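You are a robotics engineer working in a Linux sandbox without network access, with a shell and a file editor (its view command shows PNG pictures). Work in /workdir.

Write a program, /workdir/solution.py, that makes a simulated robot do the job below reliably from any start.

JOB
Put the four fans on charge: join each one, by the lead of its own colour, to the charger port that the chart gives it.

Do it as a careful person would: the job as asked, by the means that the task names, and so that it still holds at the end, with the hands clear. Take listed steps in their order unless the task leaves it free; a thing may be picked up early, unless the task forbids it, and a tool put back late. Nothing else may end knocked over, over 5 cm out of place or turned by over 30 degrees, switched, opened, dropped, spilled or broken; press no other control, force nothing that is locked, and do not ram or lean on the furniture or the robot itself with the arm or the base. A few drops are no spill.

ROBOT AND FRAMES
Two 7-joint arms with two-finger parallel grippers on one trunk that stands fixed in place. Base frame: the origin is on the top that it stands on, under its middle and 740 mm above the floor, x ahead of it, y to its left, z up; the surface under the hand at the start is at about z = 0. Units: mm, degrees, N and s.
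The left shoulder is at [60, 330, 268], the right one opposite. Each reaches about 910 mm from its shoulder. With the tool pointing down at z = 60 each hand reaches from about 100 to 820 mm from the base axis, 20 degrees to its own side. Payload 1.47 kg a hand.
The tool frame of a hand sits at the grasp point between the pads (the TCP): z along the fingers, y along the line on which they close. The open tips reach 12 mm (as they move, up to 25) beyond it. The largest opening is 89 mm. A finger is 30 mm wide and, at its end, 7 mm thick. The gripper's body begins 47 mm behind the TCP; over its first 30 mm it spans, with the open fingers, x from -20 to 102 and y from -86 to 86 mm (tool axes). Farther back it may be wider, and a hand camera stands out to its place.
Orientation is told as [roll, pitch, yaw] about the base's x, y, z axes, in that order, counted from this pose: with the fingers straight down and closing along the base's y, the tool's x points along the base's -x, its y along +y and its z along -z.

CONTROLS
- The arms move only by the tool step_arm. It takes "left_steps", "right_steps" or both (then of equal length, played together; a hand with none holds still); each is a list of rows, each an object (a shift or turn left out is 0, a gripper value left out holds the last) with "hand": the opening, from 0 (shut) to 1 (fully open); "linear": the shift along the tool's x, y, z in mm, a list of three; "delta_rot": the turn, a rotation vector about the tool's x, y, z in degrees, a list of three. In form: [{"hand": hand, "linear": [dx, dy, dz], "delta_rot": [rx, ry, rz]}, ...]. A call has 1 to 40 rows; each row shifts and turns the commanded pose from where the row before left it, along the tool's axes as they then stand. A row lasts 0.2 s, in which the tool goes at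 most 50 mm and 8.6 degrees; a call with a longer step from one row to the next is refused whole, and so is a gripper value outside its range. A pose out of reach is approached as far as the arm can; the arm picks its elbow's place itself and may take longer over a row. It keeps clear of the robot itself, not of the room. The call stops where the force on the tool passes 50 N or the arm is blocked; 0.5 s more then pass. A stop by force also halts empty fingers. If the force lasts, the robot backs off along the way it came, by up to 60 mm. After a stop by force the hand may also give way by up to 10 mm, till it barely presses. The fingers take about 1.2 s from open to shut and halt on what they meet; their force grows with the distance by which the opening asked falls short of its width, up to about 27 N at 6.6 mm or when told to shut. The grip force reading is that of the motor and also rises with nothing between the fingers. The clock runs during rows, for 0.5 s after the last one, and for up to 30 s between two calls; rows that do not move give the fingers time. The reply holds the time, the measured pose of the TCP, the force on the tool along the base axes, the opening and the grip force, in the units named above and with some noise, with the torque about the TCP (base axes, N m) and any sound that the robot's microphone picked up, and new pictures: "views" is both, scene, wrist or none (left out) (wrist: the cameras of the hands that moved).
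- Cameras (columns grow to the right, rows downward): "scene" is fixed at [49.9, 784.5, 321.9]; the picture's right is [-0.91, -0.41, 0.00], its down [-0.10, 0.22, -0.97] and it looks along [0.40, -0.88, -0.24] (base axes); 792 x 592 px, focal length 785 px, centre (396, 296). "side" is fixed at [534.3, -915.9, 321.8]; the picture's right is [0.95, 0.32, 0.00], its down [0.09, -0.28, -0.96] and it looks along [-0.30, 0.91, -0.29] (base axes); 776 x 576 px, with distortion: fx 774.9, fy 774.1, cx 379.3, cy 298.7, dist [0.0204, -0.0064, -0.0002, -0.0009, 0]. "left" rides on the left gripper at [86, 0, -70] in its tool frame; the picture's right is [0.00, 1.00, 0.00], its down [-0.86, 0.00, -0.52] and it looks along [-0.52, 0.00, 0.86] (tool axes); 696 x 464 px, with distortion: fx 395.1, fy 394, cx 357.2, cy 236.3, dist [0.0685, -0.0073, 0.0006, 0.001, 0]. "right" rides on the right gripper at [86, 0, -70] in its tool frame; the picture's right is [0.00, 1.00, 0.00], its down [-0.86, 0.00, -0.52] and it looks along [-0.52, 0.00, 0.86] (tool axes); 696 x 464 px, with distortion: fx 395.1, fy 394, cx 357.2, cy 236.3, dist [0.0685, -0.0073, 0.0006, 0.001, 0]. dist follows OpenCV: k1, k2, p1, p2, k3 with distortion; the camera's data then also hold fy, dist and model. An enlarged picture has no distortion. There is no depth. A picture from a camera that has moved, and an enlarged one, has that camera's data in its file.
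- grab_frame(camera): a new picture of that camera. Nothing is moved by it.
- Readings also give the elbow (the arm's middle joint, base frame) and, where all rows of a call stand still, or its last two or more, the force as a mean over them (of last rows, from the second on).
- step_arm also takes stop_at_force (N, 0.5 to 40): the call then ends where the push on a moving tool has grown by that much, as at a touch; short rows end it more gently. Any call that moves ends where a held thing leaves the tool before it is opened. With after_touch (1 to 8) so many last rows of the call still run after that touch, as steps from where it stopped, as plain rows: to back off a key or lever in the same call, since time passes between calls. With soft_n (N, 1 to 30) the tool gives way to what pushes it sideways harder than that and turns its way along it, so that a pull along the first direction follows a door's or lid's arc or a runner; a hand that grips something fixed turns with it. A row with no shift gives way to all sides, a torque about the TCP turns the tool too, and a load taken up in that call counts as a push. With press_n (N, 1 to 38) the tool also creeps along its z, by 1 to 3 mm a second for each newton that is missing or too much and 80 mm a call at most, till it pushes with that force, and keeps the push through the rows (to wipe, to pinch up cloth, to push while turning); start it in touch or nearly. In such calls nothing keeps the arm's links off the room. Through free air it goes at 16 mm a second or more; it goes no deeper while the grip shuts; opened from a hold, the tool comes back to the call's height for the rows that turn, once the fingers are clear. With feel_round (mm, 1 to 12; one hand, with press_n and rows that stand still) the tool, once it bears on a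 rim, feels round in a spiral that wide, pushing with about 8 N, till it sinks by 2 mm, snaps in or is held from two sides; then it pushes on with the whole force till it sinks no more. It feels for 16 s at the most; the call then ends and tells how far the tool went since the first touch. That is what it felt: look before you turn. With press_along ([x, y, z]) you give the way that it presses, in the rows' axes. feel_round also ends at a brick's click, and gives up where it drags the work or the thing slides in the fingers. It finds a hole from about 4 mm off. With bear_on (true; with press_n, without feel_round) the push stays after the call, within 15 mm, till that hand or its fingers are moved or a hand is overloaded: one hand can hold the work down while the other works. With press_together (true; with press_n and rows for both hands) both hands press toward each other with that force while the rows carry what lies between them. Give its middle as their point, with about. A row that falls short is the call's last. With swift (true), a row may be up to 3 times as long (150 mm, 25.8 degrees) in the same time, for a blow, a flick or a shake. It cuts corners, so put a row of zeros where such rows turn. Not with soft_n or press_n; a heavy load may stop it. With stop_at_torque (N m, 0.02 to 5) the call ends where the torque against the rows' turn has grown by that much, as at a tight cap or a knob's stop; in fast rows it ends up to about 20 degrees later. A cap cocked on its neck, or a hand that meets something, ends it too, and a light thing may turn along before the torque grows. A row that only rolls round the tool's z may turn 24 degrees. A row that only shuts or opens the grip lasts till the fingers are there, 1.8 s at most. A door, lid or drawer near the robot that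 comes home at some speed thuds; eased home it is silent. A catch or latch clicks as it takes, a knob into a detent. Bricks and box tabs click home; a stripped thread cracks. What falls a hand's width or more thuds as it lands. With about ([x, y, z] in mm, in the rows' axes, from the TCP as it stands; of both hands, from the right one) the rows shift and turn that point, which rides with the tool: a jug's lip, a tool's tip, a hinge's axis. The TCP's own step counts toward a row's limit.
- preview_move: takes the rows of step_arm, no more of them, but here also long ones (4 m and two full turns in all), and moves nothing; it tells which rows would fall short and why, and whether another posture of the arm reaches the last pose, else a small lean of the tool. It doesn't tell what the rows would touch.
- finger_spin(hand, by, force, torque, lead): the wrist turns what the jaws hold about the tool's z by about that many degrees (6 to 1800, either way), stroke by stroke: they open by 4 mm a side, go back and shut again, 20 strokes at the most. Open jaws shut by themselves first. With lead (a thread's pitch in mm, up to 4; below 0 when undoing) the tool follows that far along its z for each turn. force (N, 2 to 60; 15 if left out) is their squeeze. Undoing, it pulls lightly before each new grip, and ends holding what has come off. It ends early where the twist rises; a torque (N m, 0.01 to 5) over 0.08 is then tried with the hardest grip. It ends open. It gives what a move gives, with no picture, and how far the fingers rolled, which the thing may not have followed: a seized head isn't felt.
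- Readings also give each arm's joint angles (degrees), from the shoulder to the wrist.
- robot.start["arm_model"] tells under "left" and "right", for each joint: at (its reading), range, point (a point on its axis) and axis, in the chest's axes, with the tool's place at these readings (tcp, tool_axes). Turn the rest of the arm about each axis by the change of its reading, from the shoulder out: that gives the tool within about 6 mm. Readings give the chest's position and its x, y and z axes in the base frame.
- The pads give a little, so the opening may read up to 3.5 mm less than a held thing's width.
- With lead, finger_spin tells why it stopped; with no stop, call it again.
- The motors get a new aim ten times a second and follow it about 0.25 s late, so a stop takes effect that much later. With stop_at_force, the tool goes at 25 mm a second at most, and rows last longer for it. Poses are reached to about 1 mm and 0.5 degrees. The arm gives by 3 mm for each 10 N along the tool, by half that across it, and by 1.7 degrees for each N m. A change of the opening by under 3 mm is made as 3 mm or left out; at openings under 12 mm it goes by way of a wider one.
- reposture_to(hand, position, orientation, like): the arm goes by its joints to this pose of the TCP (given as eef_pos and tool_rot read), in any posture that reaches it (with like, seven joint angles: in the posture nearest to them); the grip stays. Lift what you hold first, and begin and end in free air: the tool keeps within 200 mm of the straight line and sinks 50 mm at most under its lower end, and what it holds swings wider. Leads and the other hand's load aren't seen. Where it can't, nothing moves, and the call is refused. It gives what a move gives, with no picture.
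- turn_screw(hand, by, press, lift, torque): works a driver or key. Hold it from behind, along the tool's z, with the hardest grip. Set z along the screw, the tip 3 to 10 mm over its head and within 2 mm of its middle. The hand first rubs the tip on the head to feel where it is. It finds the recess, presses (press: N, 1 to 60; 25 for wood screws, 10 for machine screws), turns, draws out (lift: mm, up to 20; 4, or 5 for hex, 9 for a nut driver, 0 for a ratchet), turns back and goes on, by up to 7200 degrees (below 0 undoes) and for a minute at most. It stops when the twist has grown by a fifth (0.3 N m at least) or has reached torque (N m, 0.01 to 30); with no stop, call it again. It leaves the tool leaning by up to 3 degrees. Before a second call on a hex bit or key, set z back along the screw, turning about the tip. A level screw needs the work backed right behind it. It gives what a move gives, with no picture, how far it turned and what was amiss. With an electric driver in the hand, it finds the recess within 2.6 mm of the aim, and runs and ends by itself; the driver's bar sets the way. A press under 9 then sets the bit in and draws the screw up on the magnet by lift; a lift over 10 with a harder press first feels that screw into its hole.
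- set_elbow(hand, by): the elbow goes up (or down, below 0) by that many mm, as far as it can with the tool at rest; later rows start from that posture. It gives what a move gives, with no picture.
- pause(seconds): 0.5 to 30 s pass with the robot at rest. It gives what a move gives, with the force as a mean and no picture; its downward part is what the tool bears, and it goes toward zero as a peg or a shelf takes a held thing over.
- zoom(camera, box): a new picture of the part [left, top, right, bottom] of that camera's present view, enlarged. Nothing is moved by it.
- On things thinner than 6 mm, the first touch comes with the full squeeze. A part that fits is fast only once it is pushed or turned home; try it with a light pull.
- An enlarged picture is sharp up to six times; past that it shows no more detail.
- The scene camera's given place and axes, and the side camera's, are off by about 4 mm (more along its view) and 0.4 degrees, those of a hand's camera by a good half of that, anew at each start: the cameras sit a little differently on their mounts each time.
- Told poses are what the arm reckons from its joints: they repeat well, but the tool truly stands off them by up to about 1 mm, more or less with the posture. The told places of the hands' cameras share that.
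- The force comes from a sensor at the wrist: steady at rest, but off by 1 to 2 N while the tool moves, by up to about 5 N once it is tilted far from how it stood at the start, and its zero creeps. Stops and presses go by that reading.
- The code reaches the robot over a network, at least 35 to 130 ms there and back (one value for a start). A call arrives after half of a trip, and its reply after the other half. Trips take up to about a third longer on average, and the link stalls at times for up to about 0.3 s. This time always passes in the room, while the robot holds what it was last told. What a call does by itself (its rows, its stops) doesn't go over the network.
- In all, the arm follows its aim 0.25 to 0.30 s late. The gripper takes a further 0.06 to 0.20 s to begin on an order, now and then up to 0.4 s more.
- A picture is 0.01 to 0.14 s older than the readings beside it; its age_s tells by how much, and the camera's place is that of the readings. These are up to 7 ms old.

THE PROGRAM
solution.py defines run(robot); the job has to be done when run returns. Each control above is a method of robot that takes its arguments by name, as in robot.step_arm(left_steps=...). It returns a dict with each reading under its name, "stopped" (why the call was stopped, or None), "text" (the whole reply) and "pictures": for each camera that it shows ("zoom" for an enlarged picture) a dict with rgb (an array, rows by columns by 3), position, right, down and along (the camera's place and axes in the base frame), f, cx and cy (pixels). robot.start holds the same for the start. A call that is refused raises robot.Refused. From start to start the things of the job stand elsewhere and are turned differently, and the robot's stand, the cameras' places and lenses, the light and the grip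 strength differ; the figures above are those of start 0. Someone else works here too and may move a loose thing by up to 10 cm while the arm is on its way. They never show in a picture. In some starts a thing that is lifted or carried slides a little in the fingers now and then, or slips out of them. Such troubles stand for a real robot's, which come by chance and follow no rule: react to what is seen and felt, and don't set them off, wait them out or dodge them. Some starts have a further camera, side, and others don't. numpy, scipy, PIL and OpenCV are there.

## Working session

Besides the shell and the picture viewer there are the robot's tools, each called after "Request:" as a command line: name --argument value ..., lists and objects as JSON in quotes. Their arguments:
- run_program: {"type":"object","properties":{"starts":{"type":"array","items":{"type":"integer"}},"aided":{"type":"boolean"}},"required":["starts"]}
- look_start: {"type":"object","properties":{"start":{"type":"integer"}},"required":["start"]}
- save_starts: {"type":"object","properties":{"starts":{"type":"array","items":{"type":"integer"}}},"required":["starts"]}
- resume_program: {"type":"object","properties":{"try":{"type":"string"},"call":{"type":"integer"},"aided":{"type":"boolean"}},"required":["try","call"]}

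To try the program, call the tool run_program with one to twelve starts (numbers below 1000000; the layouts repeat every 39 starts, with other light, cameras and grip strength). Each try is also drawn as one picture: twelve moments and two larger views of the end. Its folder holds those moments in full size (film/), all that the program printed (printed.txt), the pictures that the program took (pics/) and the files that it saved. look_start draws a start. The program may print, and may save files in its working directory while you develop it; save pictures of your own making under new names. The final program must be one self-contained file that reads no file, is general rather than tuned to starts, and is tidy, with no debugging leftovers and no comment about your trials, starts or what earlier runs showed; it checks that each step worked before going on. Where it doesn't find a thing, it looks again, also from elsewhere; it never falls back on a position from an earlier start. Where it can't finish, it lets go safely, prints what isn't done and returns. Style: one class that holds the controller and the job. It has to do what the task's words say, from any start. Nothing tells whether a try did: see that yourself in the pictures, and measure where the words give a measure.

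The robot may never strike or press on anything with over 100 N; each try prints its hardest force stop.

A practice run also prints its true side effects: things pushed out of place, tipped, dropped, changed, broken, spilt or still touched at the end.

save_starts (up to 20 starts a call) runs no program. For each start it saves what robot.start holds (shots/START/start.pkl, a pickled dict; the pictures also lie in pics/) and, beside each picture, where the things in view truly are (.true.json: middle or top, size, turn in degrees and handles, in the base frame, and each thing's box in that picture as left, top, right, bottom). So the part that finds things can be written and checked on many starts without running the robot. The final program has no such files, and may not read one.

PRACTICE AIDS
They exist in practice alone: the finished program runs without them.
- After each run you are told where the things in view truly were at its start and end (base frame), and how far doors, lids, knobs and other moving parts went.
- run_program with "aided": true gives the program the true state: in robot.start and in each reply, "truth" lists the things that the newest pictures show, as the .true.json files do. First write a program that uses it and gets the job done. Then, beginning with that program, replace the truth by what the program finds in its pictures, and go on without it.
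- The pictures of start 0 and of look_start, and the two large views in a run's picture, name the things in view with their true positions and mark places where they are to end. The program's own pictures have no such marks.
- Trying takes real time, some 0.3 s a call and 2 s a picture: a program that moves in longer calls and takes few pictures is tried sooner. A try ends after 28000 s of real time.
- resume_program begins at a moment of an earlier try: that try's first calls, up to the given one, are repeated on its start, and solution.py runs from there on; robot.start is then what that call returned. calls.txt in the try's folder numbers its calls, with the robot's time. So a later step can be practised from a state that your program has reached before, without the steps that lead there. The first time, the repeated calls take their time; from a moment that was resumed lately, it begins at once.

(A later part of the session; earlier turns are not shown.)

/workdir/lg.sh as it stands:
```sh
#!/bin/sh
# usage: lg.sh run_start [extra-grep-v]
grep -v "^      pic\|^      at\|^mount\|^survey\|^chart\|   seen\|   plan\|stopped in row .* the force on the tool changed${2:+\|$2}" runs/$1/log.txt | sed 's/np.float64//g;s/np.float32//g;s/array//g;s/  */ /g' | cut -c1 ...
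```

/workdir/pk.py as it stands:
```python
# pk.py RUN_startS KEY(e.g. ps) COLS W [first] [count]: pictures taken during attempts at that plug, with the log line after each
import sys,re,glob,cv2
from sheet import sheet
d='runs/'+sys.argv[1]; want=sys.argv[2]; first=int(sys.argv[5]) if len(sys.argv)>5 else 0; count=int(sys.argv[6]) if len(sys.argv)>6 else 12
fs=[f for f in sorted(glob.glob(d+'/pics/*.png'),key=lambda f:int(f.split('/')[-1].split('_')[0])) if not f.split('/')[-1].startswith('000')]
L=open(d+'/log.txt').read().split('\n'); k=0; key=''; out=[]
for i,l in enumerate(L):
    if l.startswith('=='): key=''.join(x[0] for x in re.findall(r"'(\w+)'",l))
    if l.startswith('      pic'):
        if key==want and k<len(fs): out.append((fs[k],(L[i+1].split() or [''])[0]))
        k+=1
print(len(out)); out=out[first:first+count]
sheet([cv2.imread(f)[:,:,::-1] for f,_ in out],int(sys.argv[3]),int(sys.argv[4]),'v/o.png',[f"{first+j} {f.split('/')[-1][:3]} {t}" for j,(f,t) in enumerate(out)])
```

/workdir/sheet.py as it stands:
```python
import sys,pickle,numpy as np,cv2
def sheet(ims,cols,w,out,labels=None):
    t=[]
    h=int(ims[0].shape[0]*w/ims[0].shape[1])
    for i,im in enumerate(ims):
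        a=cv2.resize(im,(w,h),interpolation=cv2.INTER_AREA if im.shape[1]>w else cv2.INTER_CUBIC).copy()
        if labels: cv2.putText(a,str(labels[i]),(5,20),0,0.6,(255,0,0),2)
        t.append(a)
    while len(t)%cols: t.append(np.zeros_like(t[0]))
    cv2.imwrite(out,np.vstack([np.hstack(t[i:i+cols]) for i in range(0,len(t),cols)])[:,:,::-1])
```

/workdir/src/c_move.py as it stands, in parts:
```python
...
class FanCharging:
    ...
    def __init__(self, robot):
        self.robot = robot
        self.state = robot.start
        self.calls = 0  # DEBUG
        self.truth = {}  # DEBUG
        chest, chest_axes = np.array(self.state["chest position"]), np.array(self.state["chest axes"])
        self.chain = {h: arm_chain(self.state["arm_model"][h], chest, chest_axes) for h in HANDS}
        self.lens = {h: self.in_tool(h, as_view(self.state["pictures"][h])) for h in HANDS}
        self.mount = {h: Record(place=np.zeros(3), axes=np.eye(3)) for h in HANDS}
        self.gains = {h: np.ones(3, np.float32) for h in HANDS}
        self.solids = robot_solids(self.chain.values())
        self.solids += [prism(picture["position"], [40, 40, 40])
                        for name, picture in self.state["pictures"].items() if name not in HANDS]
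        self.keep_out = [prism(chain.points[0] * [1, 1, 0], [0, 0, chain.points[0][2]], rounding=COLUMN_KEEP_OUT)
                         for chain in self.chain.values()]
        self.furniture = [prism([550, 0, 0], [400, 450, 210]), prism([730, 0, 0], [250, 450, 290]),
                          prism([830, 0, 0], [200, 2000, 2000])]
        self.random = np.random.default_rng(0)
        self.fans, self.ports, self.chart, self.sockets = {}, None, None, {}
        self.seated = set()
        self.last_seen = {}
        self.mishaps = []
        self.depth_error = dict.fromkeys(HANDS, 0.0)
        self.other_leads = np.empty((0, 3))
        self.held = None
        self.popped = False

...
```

View /workdir/v/o.png

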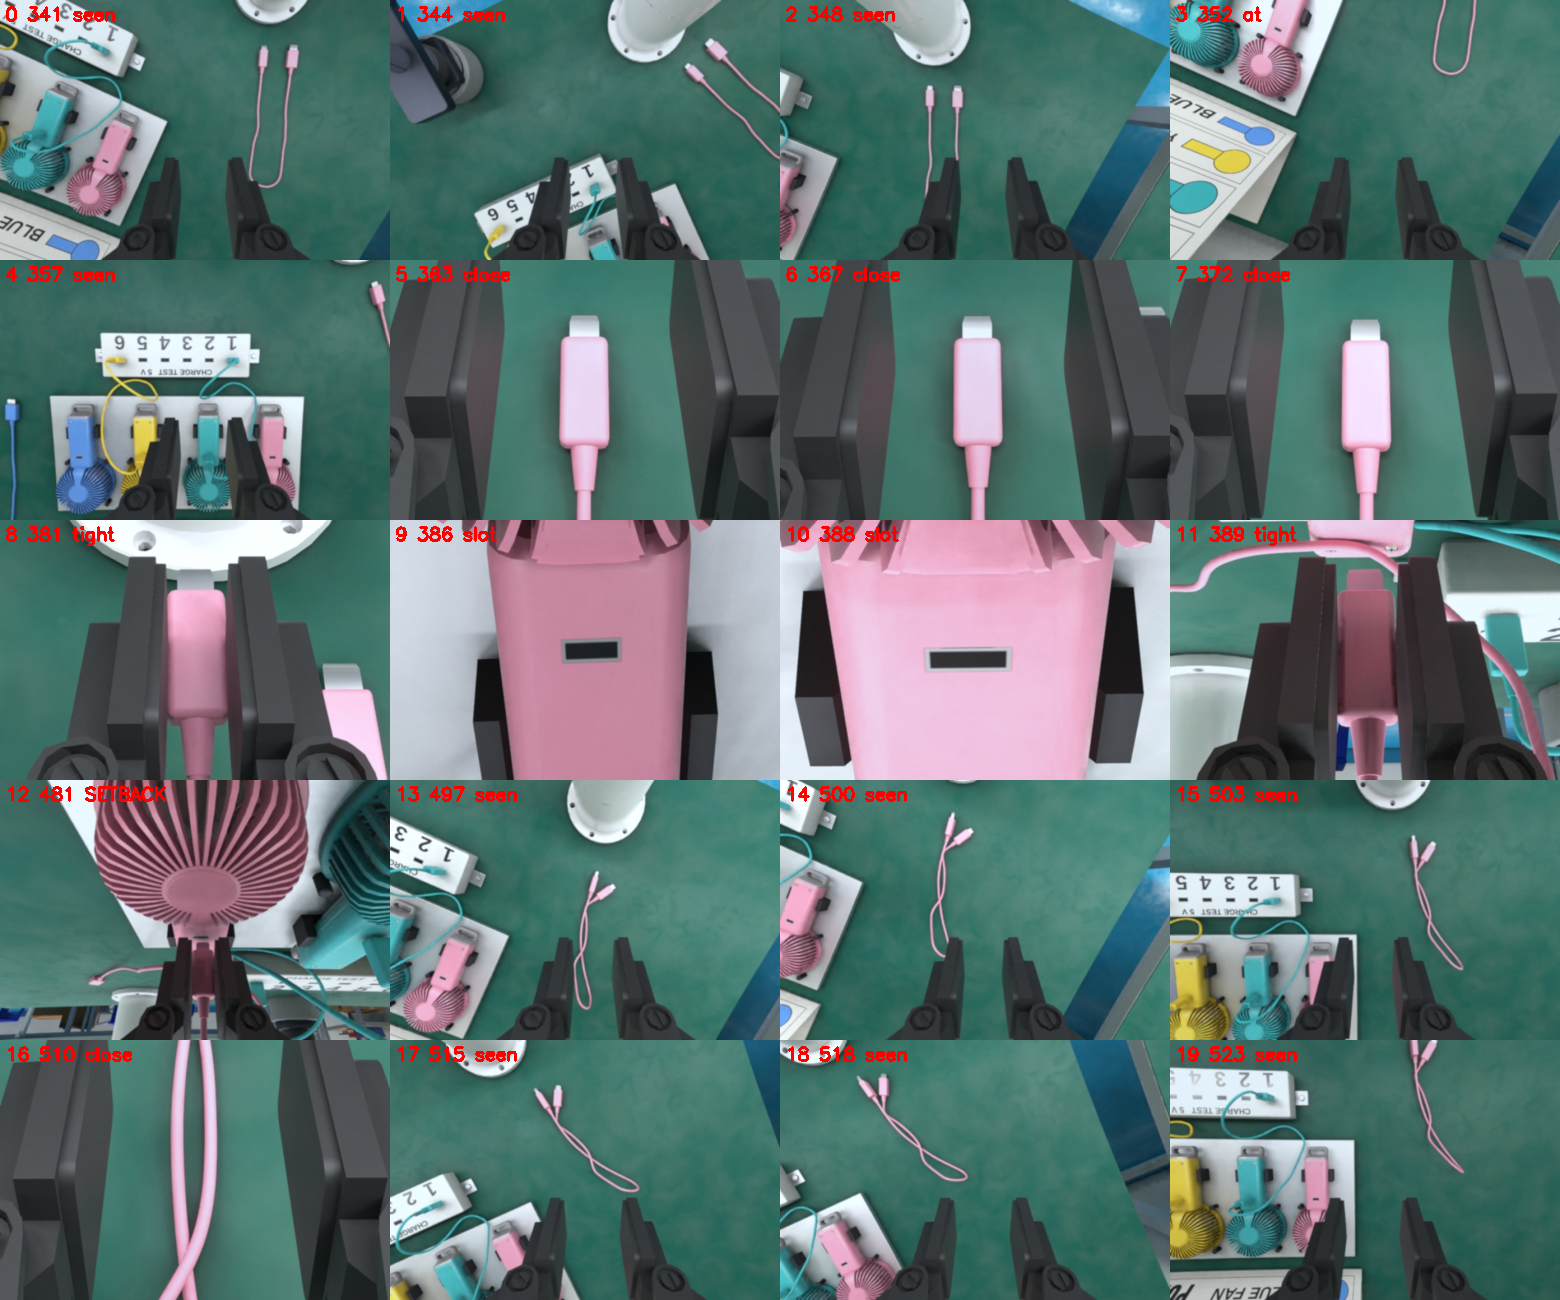

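```bash
cd /workdir; for s in 3 6 16; do echo "--- $s"; ./lg.sh 016_start$s "feed\|tight\|slot\| push \|shut\|depth\|socket\|heard: snap\|inspect" | cut -c1-130| head -64; done
```

```text
--- 3
== ('teal', 'small') 19 28.8 10.47
 close small True [210.85 285.92 4.5 ] -162.8 0.0 0.98
 touch [ 0.65 -0.15 -0.61] [0.2 0.2 0.4]
 pushed 0.0 True -1.45 1.53 13.0 -7.47 [-0.38 0.94 -0.47]
== ('teal', 'large') 69 104.4 17.84
 close large True [220.1 313.06 4.5 ] 132.45 0.0 1.0
 touch [ 0.15 0.03 -0.91] [0.1 0.1 0.6]
 pushed -0.23 True -1.53 1.61 12.6 -8.78 [-0. 0.69 0.42]
== ('yellow', 'small') 114 171.5 24.45
 close small True [ 358.07 -288.45 4.5 ] -172.2 0.0 1.0
 touch [ 0.13 -0.24 -1.01] [0.4 0.5 1.8]
 pushed 0.0 True 0.64 1.44 15.8 -7.1 [-0.28 -1.69 -0. ]
== ('yellow', 'large') 161 246.0 32.02
 close large True [ 358.91 -252.41 4.5 ] -90.96 0.0 1.0
 touch [-0.31 -0.27 -0.88] [0.2 0.8 0.8]
 pushed 0.17 False -1.06 1.88 39.0 -10.02 [-0.35 -0.68 11.58]
 pushed 1.37 False -3.01 1.8 31.7 -10.02 [-2.05 -1.18 10.78]
 pushed -1.03 False -4.62 0.12 9.9 -4.82 [-0.25 -0.58 10.38]
 pushed 2.57 False -4.99 1.71 32.1 -10.02 [-3.55 -1.28 10.58]
 pushed -2.23 False -5.06 0.16 9.2 -5.32 [ 2.15 0.22 11.38]
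 pushed 3.77 False -6.3 1.74 35.6 -10.12 [-3.95 -1.18 10.98]
 pushed -3.43 False -6.18 0.23 7.4 -6.42 [ 2.95 -0.08 12.38]
SETBACK ('yellow', 'large') it did not snap in
 lay [ 367.57 -343.79 4.5 ] -100.0 [ 373.34 -314.66 99.3 ]
 laid [-1.14 0.26 -0.3 ] [ 0.2 0.8 -0.2]
== ('yellow', 'large') 374 542.4 49.8
 close large True [ 372.62 -338.53 4.5 ] -79.55 0.0 1.0
 touch [ 0.08 -0.24 -1.01] [0.2 0.7 0.8]
 pushed 0.17 False 1.18 0.56 7.7 0.5 [-0.42 -1.2 12.8 ]
 pushed 1.37 False 1.43 0.48 7.7 0.9 [ 1.98 -0.9 13. ]
 pushed -1.03 False 1.2 0.88 7.1 0.3 [-1.12 -0.8 12.8 ]
 pushed 2.57 False 1.35 0.02 7.7 1.3 [ 2.78 -2.1 11.5 ]
 pushed -2.23 False 1.05 0.93 7.8 -0.0 [-1.52 -1.6 12.8 ]
 pushed 3.77 False 1.46 0.49 7.6 0.9 [ 4.48 -1.5 13.1 ]
 pushed -3.43 False 1.11 0.65 7.4 0.4 [-2.52 -1.1 13.3 ]
SETBACK ('yellow', 'large') it did not snap in
 lay [ 372.43 -343.79 4.5 ] -80.0 [ 367.51 -312.31 95.9 ]
 laid [-0.31 -0.09 -0.3 ] [0.1 0.6 0. ]
== ('yellow', 'large') 492 710.6 69.91
 close large True [ 378.53 -343.11 4.95] -56.94 -5.02 1.0
 touch [ 0.24 0.59 -3.09] [0. 0.7 0.6]
 pushed 0.17 True -1.72 1.81 15.6 -9.74 [-0.54 -0.13 -0.64]
== ('blue', 'small') 542 777.5 75.91
 close small True [ 115.94 -230.38 4.5 ] 159.5 0.0 1.0
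 touch [ 0.13 0.09 -0.81] [0.1 0. 0.4]
 pushed -0.26 True -0.03 1.31 20.4 -6.94 [-1.34 -0.45 -0.14]
== ('blue', 'large') 589 846.6 88.04
 close large True [ 142.53 -168.59 4.5 ] -163.68 0.0 1.0
 touch [-0.07 0.01 -1.01] [0.2 0.7 0.4]
 pushed 0.7 False -0.2 0.1 7.8 -0.34 [-0.08 0.65 11.76]
 pushed 1.9 False -0.2 0.13 8.0 -0.34 [ 2.62 -0.35 11.96]
 pushed -0.5 True -0.94 2.06 15.4 -9.34 [-1.78 0.85 -0.04]
== ('pink', 'small') 660 946.5 96.83
 close small True [217.22 436.92 4.5 ] -162.31 0.0 1.0
 touch [-0.04 0.39 -0.91] [0. 0.2 1.1]
 pushed -0.1 True -0.43 1.25 14.6 -6.4 [-1.12 0.47 0.3 ]
== ('pink', 'large') 708 1019.7 104.62
 close large True [243.35 439.7 4.5 ] 127.37 0.0 1.0
 touch [ 0.7 -0.35 -0.81] [-0.4 0. 1. ]
 pushed -0.71 True -0.48 1.56 14.0 -8.67 [0.45 0.08 0.53]
--- 6
== ('teal', 'small') 19 28.6 10.57
 close small True [236.72 293.53 4.5 ] 175.77 0.0 1.0
 touch [ 0.61 0.26 -0.77] [ 0.1 0.1 -0.6]
 pushed 0.0 True 0.06 1.61 13.9 -6.24 [-1.13 0.07 0.56]
== ('teal', 'large') 69 102.4 16.84
 close large True [249.02 335.37 4.5 ] 125.63 0.0 1.0
 touch [ 0.37 0.31 -0.91] [ 0.9 0.3 -0.4]
 pushed -0.68 True -0.89 1.65 12.9 -8.7 [-0.79 -0.3 0.4 ]
== ('yellow', 'small') 117 172.4 21.94
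 close small True [ 160.7 -281.72 4.5 ] 160.36 0.0 0.98
 touch [ 0.11 -0.6 -0.61] [-1.6 0.8 1.7]
 pushed 0.0 True -0.36 1.01 24.8 -5.93 [-1.4 -1.45 0.77]
== ('yellow', 'large') 175 256.8 31.62
 close large True [ 253.65 -152.93 4.5 ] -126.72 0.0 1.0
 touch [ 0.38 0.09 -0.81] [-0.8 0.4 0. ]
 pushed -0.84 True -0.71 1.77 13.5 -8.81 [-0.36 0.19 0.39]
== ('blue', 'small') 224 327.6 38.35
 close small True [ 301.34 -231.58 4.5 ] -95.17 0.0 1.0
 touch [0.58 0.06 8.13] [-1.3 0. 0.5]
 spread [-0.8 0.6 -2. ] 57.2 [-0.9 0.1 1.4]
 close small True [ 301.41 -231.28 4.5 ] -94.93 0.0 1.0
 touch [0.23 0.55 8.03] [-1.1 0.3 0.5]
 spread [-0.6 -0.3 -1.7] 57.2 [-0.3 -0.2 2.1]
 awkward something lay in the fingers' way
 close small True [ 301.54 -231.46 3.65] -94.74 -5.51 1.0
 touch [-0.24 -0.25 6.71] [-0.6 -0.2 -0.1]
 spread [ 0.4 0.2 -3.4] 57.6 [ 0.1 -1.1 2.4]
 close small False [ 301.58 -231.13 1.86] -94.66 -12.37 0.97
 close small True [ 301.7 -230.75 7.16] -94.9 10.39 0.93
 close small True [ 301.73 -231.26 4.5 ] -94.72 0.0 1.0
 pieces 3059 [ 301.73 -231.26 4.5 ] [(([ 301., -196., 1.]), 39, -96), (([ 303., -182., 2.]), 47, -98), (([ 305., -168., 5.]), 64, 
 touch [0.63 0.55 4.97] [-0.6 -0.4 -0.5]
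 touch [0.11 0.36 1.82] [-0.4 -1. 1.3]
 touch [-0.14 0.31 -0.85] [-0.5 -0.5 0.9]
 touch [0.09 0.24 7.46] [-1. -0.5 2.2]
 spread [-0.5 -0.2 -7.1] 61.2 [-0.7 0.2 0.7]
 touch [ 0.19 0.23 -0.31] [-0.2 -0.6 2.1]
 touch [ 0.36 -1.12 -4.06] [-0.8 -1.9 1.8]
 touch [ 0.62 0.42 -3.1 ] [-0.6 -0.4 -0.4]
 lay [ 356.84 -265.21 4.5 ] 160.0 [ 468.65 -305.91 52.8 ]
 laid [-3.05 -2.49 -0.2 ] [-0.4 -0.2 -0.4]
SETBACK ('blue', 'small') something lay in the fingers' way
== ('blue', 'small') 395 627.9 95.63
 close small True [ 350.4 -336.67 4.5 ] -177.55 0.0 1.0
 touch [-0.36 0.25 8.19] [-2.2 0.7 1.4]
 spread [ 0.7 -0.2 -1.7] 57.2 [-2.7 0.4 0.8]
 close small True [ 350.05 -338.91 4.5 ] -172.6 0.0 1.0
 touch [0.22 0.54 8.29] [-1.6 0.6 1.3]
 spread [-0.8 -0.2 -2. ] 57.6 [-2.4 -0.1 3.6]
 awkward something lay in the fingers' way
 close small True [ 350.25 -339. 3.2 ] -172.23 -7.78 1.0
 close small False [ 350.61 -339.29 0.87] -172.28 -14.58 0.98
 close small True [ 350.79 -339.2 7.54] -172.56 10.22 0.93
 pieces 2775 [ 350.79 -339.2 7.54] [(([ 374., -337., 4.]), 27, -169), (([ 369., -317., 2.]), 33, -171), (([ 390., -333., 6.]), 39,
 touch [ 0.01 -0.71 6.83] [-0.9 -0.1 0.2]
 spread [-0.4 0.1 -5.9] 60.8 [-0.6 -0.3 -0.1]
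 touch [ 0.01 -0.94 5.6 ] [-0.6 0. 0.6]
 spread [ 0.2 -0.1 -2.9] 61.2 [-0.8 -0.2 1.7]
 touch [ 0.53 -0.71 -1.75] [-1. -0.5 -0.2]
 touch [ 0.65 -0.49 -0.53] [-1. -0.4 1.7]
 touch [ 1.1 -0.12 -2.31] [-0.3 -0.1 0.4]
 lay [ 416.84 -355.21 4.5 ] 160.0 [ 499.04 -385.13 53.1 ]
 laid [-0.24 0.13 0.1 ] [-0.8 -0.1 -0.3]
SETBACK ('blue', 'small') something lay in the fingers' way
--- 16
== ('yellow', 'small') 33 52.2 14.21
 awkward it was not found
 pieces 1684 [ 279.79 -102.36 42.2 ] [(([ 166., -206., 5.]), 23, -13)]
 refused left [ 158. -205. 104.] [ 88. 20. 0. 117. -44. 44. 108.] it found no way there; nothing moved
 astray 48.44 time: 133.1 left_eef_pos: [174.5, -173.4, 136.7] left_tool_rot: [-6.8, 29.6, 159.0] left_force: [-0.4, -0.1, 0.1] le
 refused left [ 158. -205. 104.] [ 88. 20. 0. 117. -44. 44. 108.] it found no way there; nothing moved
 astray 43.4 time: 147.5 left_eef_pos: [173.0, -177.6, 134.0] left_tool_rot: [-1.1, 30.1, 170.0] left_force: [-0.7, -0.1, -0.2] le
 refused left [ 158. -205. 104.] [ 81. 20. 7. 117. -47. 45. 109.] it found no way there; nothing moved
 astray 43.5 time: 149.3 left_eef_pos: [172.9, -177.5, 134.1] left_tool_rot: [-1.1, 30.1, 170.0] left_force: [-0.6, -0.2, 0.0] lef
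 refused left [ 158. -205. 104.] [ 81. 20. 7. 117. -47. 45. 109.] it found no way there; nothing moved
 astray 45.24 time: 164.7 left_eef_pos: [173.4, -176.0, 135.0] left_tool_rot: [-1.7, 31.1, 169.4] left_force: [-0.1, -0.3, 0.4] le
 refused left [ 158. -205. 104.] [ 99. 20. -12. 117. -39. 42. 105.] it found no way there; nothing moved
 astray 44.02 time: 171.3 left_eef_pos: [172.6, -176.5, 134.1] left_tool_rot: [-1.7, 31.1, 169.4] left_force: [-0.3, 0.0, 0.3] lef
 refused left [ 158. -205. 104.] [ 99. 20. -12. 117. -39. 42. 105.] it found no way there; nothing moved
 astray 39.65 time: 187.9 left_eef_pos: [170.8, -177.9, 129.9] left_tool_rot: [-0.8, 29.2, 170.2] left_force: [0.0, -0.2, 0.4] lef
 refused left [ 158. -205. 104.] [ 73. 21. 17. 116. -51. 48. 111.] it found no way there; nothing moved
 astray 38.49 time: 192.5 left_eef_pos: [170.7, -178.6, 128.9] left_tool_rot: [-0.8, 29.2, 170.3] left_force: [-0.1, -0.3, 0.2] le
 refused left [ 158. -205. 104.] [ 73. 21. 17. 116. -51. 48. 111.] it found no way there; nothing moved
 astray 50.52 time: 207.6 left_eef_pos: [175.0, -171.4, 137.6] left_tool_rot: [-2.7, 31.8, 169.2] left_force: [0.0, -0.4, 0.2] lef
 refused left [ 158. -205. 104.] [ 71. 21. 19. 116. -51. 48. 112.] it found no way there; nothing moved
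 astray 50.52 time: 209.4 left_eef_pos: [175.0, -171.3, 137.5] left_tool_rot: [-2.7, 31.8, 169.2] left_force: [-0.3, -0.4, 0.2] le
 refused left [ 158. -205. 104.] [ 71. 21. 19. 116. -51. 48. 112.] it found no way there; nothing moved
 astray 49.8 time: 224.9 left_eef_pos: [174.8, -172.2, 137.4] left_tool_rot: [-2.4, 31.9, 169.1] left_force: [-0.2, -0.4, 0.2] lef
 refused left [ 161. -198. 158.] [ 94. 13. -6. 119. -40. 46. 105.] it found no way there; nothing moved
 refused left [ 158. -205. 104.] [101. 20. -13. 117. -39. 41. 104.] it found no way there; nothing moved
 astray 60.11 time: 232.6 left_eef_pos: [162.6, -195.1, 162.7] left_tool_rot: [3.0, 30.9, 170.3] left_force: [0.0, -0.1, 0.3] left
 refused left [ 158. -205. 104.] [101. 20. -13. 117. -39. 41. 104.] it found no way there; nothing moved
 astray 37.7 time: 249.2 left_eef_pos: [171.4, -180.7, 129.4] left_tool_rot: [-0.6, 29.0, 170.2] left_force: [0.0, -0.4, 0.3] left
SETBACK ('yellow', 'small') it was not found
== ('yellow', 'small') 131 249.2 31.44
 awkward it was not found
 pieces 1681 [ 279.79 -102.36 42.2 ] []
SETBACK ('yellow', 'small') it was not found
== ('yellow', 'small') 186 330.3 48.71
 awkward it was not found
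 pieces 1637 [ 279.79 -102.36 42.2 ] []
SETBACK ('yellow', 'small') it was not found
== ('yellow', 'large') 237 396.3 64.31
 awkward it was not found
 pieces 1848 [ 119.37 -139.38 30. ] [(([ 128., -200., 8.]), 31, 165), (([ 71., -179., 9.]), 31, -24), (([ 143., -202., 7.]), 45, 1
 touch [-0.67 0.2 -4.93] [ 0.2 -0.1 -0.3]
 touch [-0.14 0.5 -5.38] [ 0.2 -0.5 0.1]
 touch [-0.64 0.28 -4.93] [ 0.4 -0.4 0. ]
 touch [-0.12 -0.45 -4.83] [-0.4 0.3 -0.2]
SETBACK ('yellow', 'large') it was not found
== ('yellow', 'large') 382 601.4 92.62
 refused right [ 8. -167. 168.] [ 2. -73. 61. 152. 45. 125. 117.] it found no way there; nothing moved
 close large True [ -49.14 -190.64 4.5 ] -144.56 0.0 1.0
 touch [-0. -0.08 -0.91] [-0.8 0.2 0.6]
 refused right [ 56. -157. 193.] [-15. -60. 58. 150. 41. 123. 86.] it found no way there; nothing moved
 astray 95.72 time: 652.0 left_eef_pos: [300.0, 499.3, 349.8] left_tool_rot: [0.0, -0.1, 90.0] left_force: [0.2, -0.2, -0.2] left_
 pushed 0.0 True -0.7 1.74 14.2 -9.01 [-0.52 -0.03 0.19]
== ('teal', 'small') 432 685.6 97.23
 close small True [129.56 254.69 4.5 ] 141.78 0.0 1.0
 touch [ 0.72 -0.24 -0.87] [ 0.9 -1.3 0.5]
 refused left [189. 155. 187.] [124. 8. -64. 129. -4. 104. 74.] it found no way there; nothing moved
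 pushed 0.0 True -0.39 1.72 14.6 -7.84 [ 0.25 0.73 -1.04]
== ('teal', 'large') 487 781.5 113.2
 close large True [164.27 294.53 4.5 ] 92.27 0.0 1.0
 touch [ 0.3 -0.07 -0.91] [-0.4 -1.8 0.7]
 pushed -0.14 True -1.86 1.79 14.5 -10.21 [-1.18 -0.26 -1.01]
== ('pink', 'small') 537 851.0 119.69
 close small True [187.71 358.44 4.5 ] 151.82 0.0 1.0
 touch [-0.04 0.45 -0.81] [ 0. -1.1 -0.2]
```

```bash
cd /workdir; awk '/== \(.yellow., .large.\) 161/,/pushed/' runs/016_start3/log.txt | sed 's/np.float64//g;s/np.float32//g;s/array//g;s/  */ /g' | grep -v " at \| pic" | cut -c1-150;  awk '/== \(.yellow., .large.\) 374/,/pushed/' runs/016_start3/log.txt | sed 's/np.float64//g;s/np.float32//g;s/array//g;s/  */ /g' | grep -v " at \| pic" | cut -c1-150; python3 pk.py 016_start3 yl 4 390 0 16
```

```text
== ('yellow', 'large') 161 246.0 32.02
 seen yellow large True [ 357.63 -251.11 4.5 ] -90.9 [1. 0.26]
 plan right 45.0 2.38 [ 78. 9. -37. 137. -29. 71. 149.] [113. -27. -31. 157. -68. 66. -54.]
 close large True [ 358.91 -252.41 4.5 ] -90.96 0.0 1.0
 # 178 step_arm [] stopped in row 10 (right hand): the force on the tool changed by as much as was asked; the commanded pose now lies on the row's lin
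 touch [-0.31 -0.27 -0.88] [0.2 0.8 0.8]
 shut [-0.41 -0.17 1.22] [0.3 0.6 0.4] 17.3
 tight [0.34 0.12 0.02] 0.8 (([-15.85, -0.27, 1.4 ]), 84)
 slot (([271.26, -39.67, 30. ]), (-0.1), (0.11), (0.63))
 slot (([270.85, -39.73, 30. ]), (-0.1), (0.62), (1.0))
 slot (([271.5 , -39.47, 29.78]), (-0.1), (0.7), (1.0))
 socket [271.87 -39.63 29.54]
 tight [-0.71 -0.81 0. ] 0.78 (([-15.08, 0.57, 1.12]), 6)
 push 0.17 [-0.45 0.22 15.58]
 feed 2.0 [-0.25 0.12 12.88] [ 0. -0.4 -0.1] 
 feed 2.0 [-0.45 0.22 11.28] [ 0. -0.1 0.1] 
 feed 1.0 [-0.55 0.22 10.58] [-0.2 -0.1 -0.1] 
 feed 1.0 [-0.75 0.12 9.08] [-0.1 -0.2 0.1] 
 feed 1.0 [-0.95 0.42 8.38] [-1.3 0.1 1.2] 
 feed 1.0 [-1.15 0.22 7.88] [-0.3 -0.5 2.1] 
 feed 1.0 [-1.15 0.22 7.58] [-0.2 -0.3 2.8] 
 feed 1.0 [-1.15 0.42 6.48] [-0.1 -0.6 4.2] 
 feed 1.0 [-1.05 0.32 6.28] [-1.2 0.1 5.4] 
 feed 1.0 [-1.25 0.42 5.88] [ 0. -0.8 8.2] 
 feed 2.0 [-1.45 0.52 5.68] [-0.1 -2.1 12.3] 
 feed 2.0 [-1.45 1.12 5.48] [-1.5 -2.2 18.3] 
 feed 2.0 [-1.35 0.92 3.38] [-0.9 -2.3 19. ] 
 feed 2.0 [-1.75 0.92 2.88] [ 0.1 -2.2 22.7] 
 feed 2.0 [-1.85 0.92 1.18] [-0.2 -2.2 22. ] 
 feed 2.0 [-1.25 0.72 -0.52] [-0.2 -2.7 24.9] 
 feed 2.0 [-1.05 0.52 -1.02] [ 0.5 -2.6 29.6] 
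 feed 2.0 [-1.05 0.62 -1.02] [-0.1 -5. 39. ] 
 feed -4.0 [-0.85 0.52 -0.92] [ 2. 1.9 22.4] 
 feed -4.0 [-0.65 0.22 -0.82] [2.1 5.2 8.7] 
 feed -2.61 [-0.45 0.12 -0.62] [1.6 5.9 2.7] 
 feed -2.0 [-0.35 0.02 -0.52] [ 1.3 5.9 -2.8] 
 feed -2.0 [-0.35 0.22 -0.32] [ 1. 6.4 -8.2] 
 feed -2.0 [-0.15 -0.48 0.58] [ 0.1 5.6 -12.4] 
 feed -2.0 [-0.75 -0.08 5.68] [-1.4 -0.1 1.6] 
 feed -2.0 [-0.35 -0.48 7.68] [ 0. -0.2 -0.1] 
 feed -2.0 [-0.35 -0.58 9.58] [ 0. -0.1 -0.1] 
 feed -2.0 [-0.35 -0.68 11.58] [ 0.2 -0.4 -0.1] 
 pushed 0.17 False -1.06 1.88 39.0 -10.02 [-0.35 -0.68 11.58]
== ('yellow', 'large') 374 542.4 49.8
 seen yellow large True [ 371.33 -338.17 4.5 ] -79.74 [1. 0.55]
 plan right 27.0 0.99 [ 92. 15. -52. 146. -45. 68. 151.] [ 74. 2. -33. 125. 19. 76. 32.]
 close large True [ 372.62 -338.53 4.5 ] -79.55 0.0 1.0
 # 391 step_arm [] stopped in row 8 (right hand): the force on the tool changed by as much as was asked; the commanded pose now lies on the row's line
 touch [ 0.08 -0.24 -1.01] [0.2 0.7 0.8]
 shut [0.18 0.56 0.69] [0.5 0.6 0.3] 16.7
 tight [0.33 0.46 0. ] 0.72 (([-15.42, -0.3 , 0.87]), 87)
 slot (([273.67, -40.73, 30. ]), (-0.0), (0.53), (0.71))
 slot (([273.93, -40.61, 30. ]), (-0.1), (0.44), (0.7))
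 slot (([273.65, -40.71, 29.87]), (-0.2), (0.54), (0.74))
 socket [273.62 -40.68 29.85]
 tight [ 0.11 -1.08 0.01] 0.65 (([-16.34, 0.61, 1.34]), 2)
 push 0.17 [-0.52 -0. 15.5 ]
 feed 2.0 [-0.52 -0.1 13.6 ] [-0.5 0.1 -0.1] 
 feed 2.0 [-0.52 -0. 11.4 ] [-0.5 0.1 0.2] 
 feed 1.0 [-0.52 -0. 10.5 ] [-0.3 0.1 0.4] 
 feed 1.0 [-0.32 -0.1 10.1 ] [-0.2 -0.5 2.4] 
 feed 1.0 [ 0.28 -0.3 9.9 ] [-0.2 -1.5 5.1] 
 feed 1.0 [ 0.38 -0.3 9.8 ] [-0.4 -1.7 5.9] 
 feed 1.0 [ 0.28 -0.2 9.5 ] [-0.5 -2.2 7.7] 
 feed -2.31 [-0.12 -1.2 10.2 ] [ 0.1 -1.1 3.7] 
 feed -2.0 [-0.42 -1.2 10.7 ] [-0.4 -0.2 0.5] 
 feed -2.0 [-0.42 -1.2 12.8 ] [-0.2 -0.2 0. ] 
 pushed 0.17 False 1.18 0.56 7.7 0.5 [-0.42 -1.2 12.8 ]
22
```

View /workdir/v/o.png

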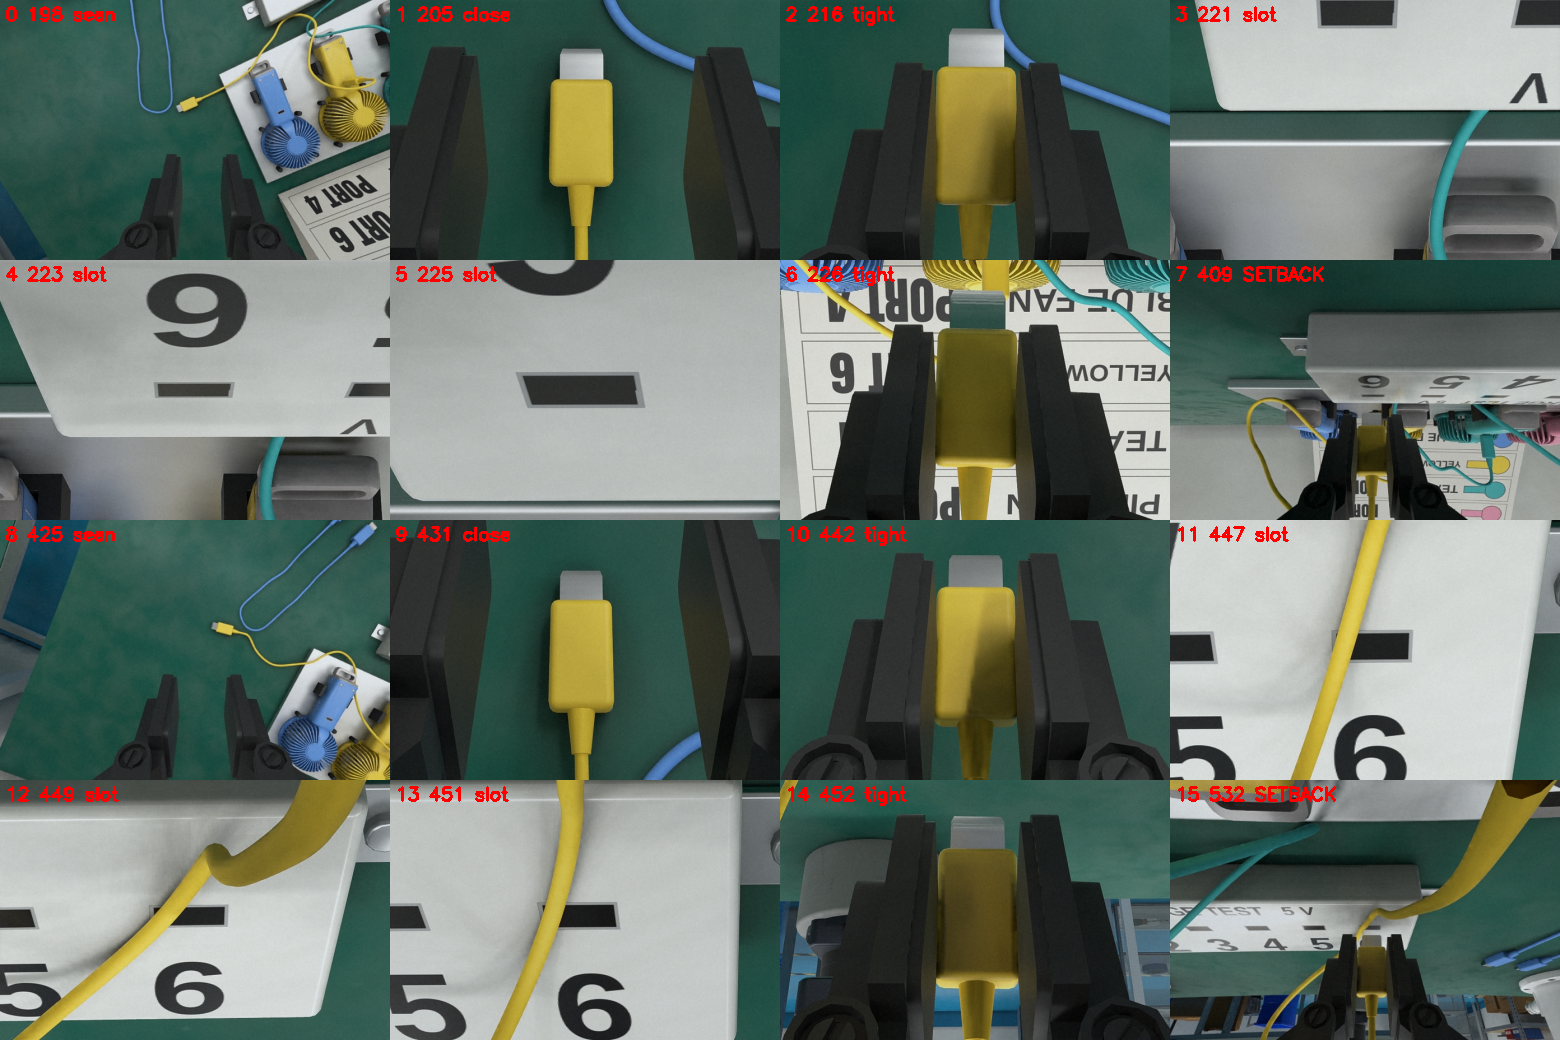

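```bash
cd /workdir; python3 pk.py 016_start6 bs 4 390 0 12; cp v/o.png v/o1.png; python3 pk.py 016_start16 ys 4 390 0 12; python3 - <<'E'
import cv2,numpy as np
a,b=cv2.imread('/workdir/v/o1.png'),cv2.imread('/workdir/v/o.png'); cv2.imwrite('/workdir/v/o.png',np.vstack([a,b]))
E
```

```text
52
39
```

View /workdir/v/o.png

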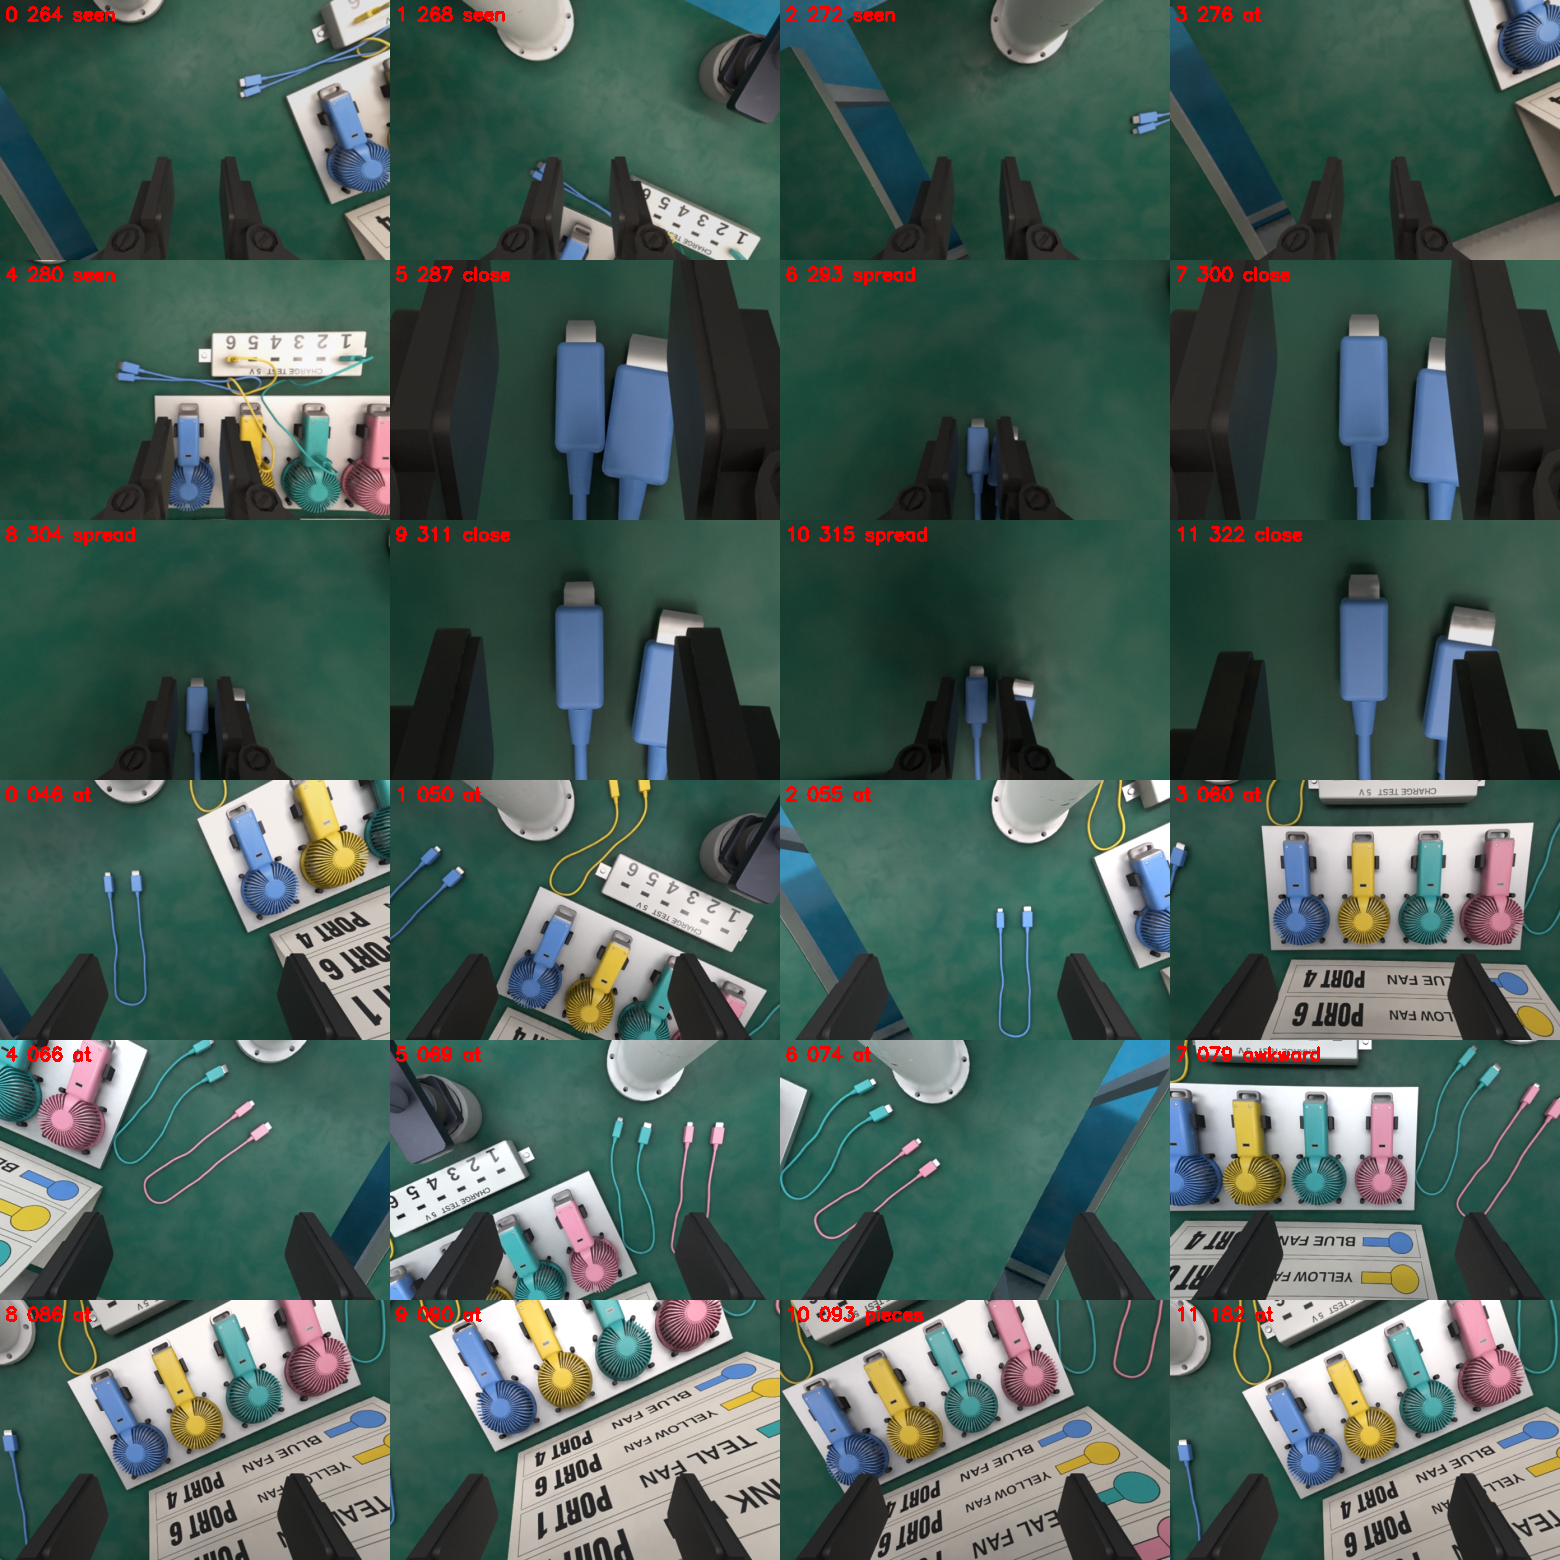

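```bash
cd /workdir; python3 pk.py 016_start6 ys 3 520 0 3; cp v/o.png v/o1.png; python3 pk.py 016_start6 yl 3 520 0 6; python3 - <<'E'
import cv2,numpy as np
a,b=cv2.imread('/workdir/v/o1.png'),cv2.imread('/workdir/v/o.png'); cv2.imwrite('/workdir/v/o.png',np.vstack([a,b]))
E
awk '/== \(.yellow., .small.\) 117/,/== \(.blue/' runs/016_start6/log.txt | sed 's/np.float64//g;s/np.float32//g;s/array//g;s/  */ /g' | grep " at \|plan\|==" | cut -c1-110
```

```text
7
7
== ('yellow', 'small') 117 172.4 21.94
 at 118 left 174.7 [310. 374. 347.] [ 39. -39. -37. 122. -10. 105. 4.] 3.0 [-0.2 0. -0.2]
 at 119 left 175.9 [300. 500. 350.] [ 28. -51. -37. 126. -28. 98. -2.] 0.0 [ 0.2 0.6 -0.3]
 at 120 right 178.0 [ 327. -332. 299.] [ 59. -34. -46. 124. -15. 103. -158.] 1.0 [-0.6 -0.3 -0.3]
 at 123 right 183.6 [ 188. -173. 299.] [ 69. -39. -20. 136. -1. 101. -150.] 1.0 [-0.3 -0.2 -0.6]
 plan right 27.0 1.28 [ 76. 45. -79. 144. 34. 104. 153.] [ 53. 31. -27. 84. 25. 93. 22.]
 at 127 right 193.0 [ 188. -218. 283.] [ 68. -18. -44. 132. 11. 117. -37.] 4.0 [-1.9 0.4 0.1]
 at 128 right 196.6 [ 190. -274. 168.] [ 72. 26. -75. 139. 22. 114. 104.] 1.0 [-2.4 1.4 1.1]
 at 129 right 198.4 [ 190. -294. 96.] [ 76. 45. -79. 144. 34. 104. 153.] 1.0 [-1.9 0.7 0.7]
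 at 142 right 216.8 [ 268. -206. 182.] [ 75. 28. -70. 123. 29. 116. 114.] 1.0 [-1.9 0.5 0.2]
 at 143 right 219.0 [399. -61. 214.] [ 64. 25. -43. 94. 28. 103. 47.] 3.0 [-0.7 0.2 -0.7]
 at 144 right 220.3 [451. -2. 183.] [ 58. 33. -33. 83. 27. 95. 20.] 1.0 [-1. 0. -0.7]
== ('yellow', 'large') 175 256.8 31.62
 at 176 right 260.5 [ 234. -239. 299.] [ 55. -51. -30. 140. -3. 98. -118.] 1.0 [-0.4 0.9 0. ]
 at 179 right 264.0 [ 294. -149. 299.] [ 64. -30. -33. 130. 5. 88. -119.] 0.0 [-0.8 0.2 -0.1]
 plan right 38.0 1.48 [ 95. 33. -51. 118. 12. 94. 158.] [ 68. 11. -33. 117. 26. 88. 25.]
 at 183 right 272.5 [ 284. -141. 279.] [ 75. -15. -41. 121. 7. 99. -8.] 4.0 [-1. -0.1 0.1]
 at 184 right 275.8 [ 274. -132. 164.] [ 90. 17. -51. 118. 9. 99. 116.] 5.0 [-1.2 0.2 -0.6]
 at 185 right 277.5 [ 270. -129. 98.] [ 95. 33. -51. 118. 12. 94. 158.] 1.0 [-1.3 0.2 -0.5]
 at 197 right 294.7 [280. -96. 185.] [ 83. 14. -46. 114. 14. 99. 110.] 0.0 [-1. 0.1 -0.7]
 at 198 right 296.8 [291. -54. 197.] [ 70. 8. -35. 116. 23. 92. 47.] 7.0 [-1.1 0.2 -0.3]
 at 199 right 298.1 [294. -40. 171.] [ 67. 11. -31. 117. 26. 88. 26.] 3.0 [-0.8 0.5 -0.4]
== ('blue', 'small') 224 327.6 38.35
```

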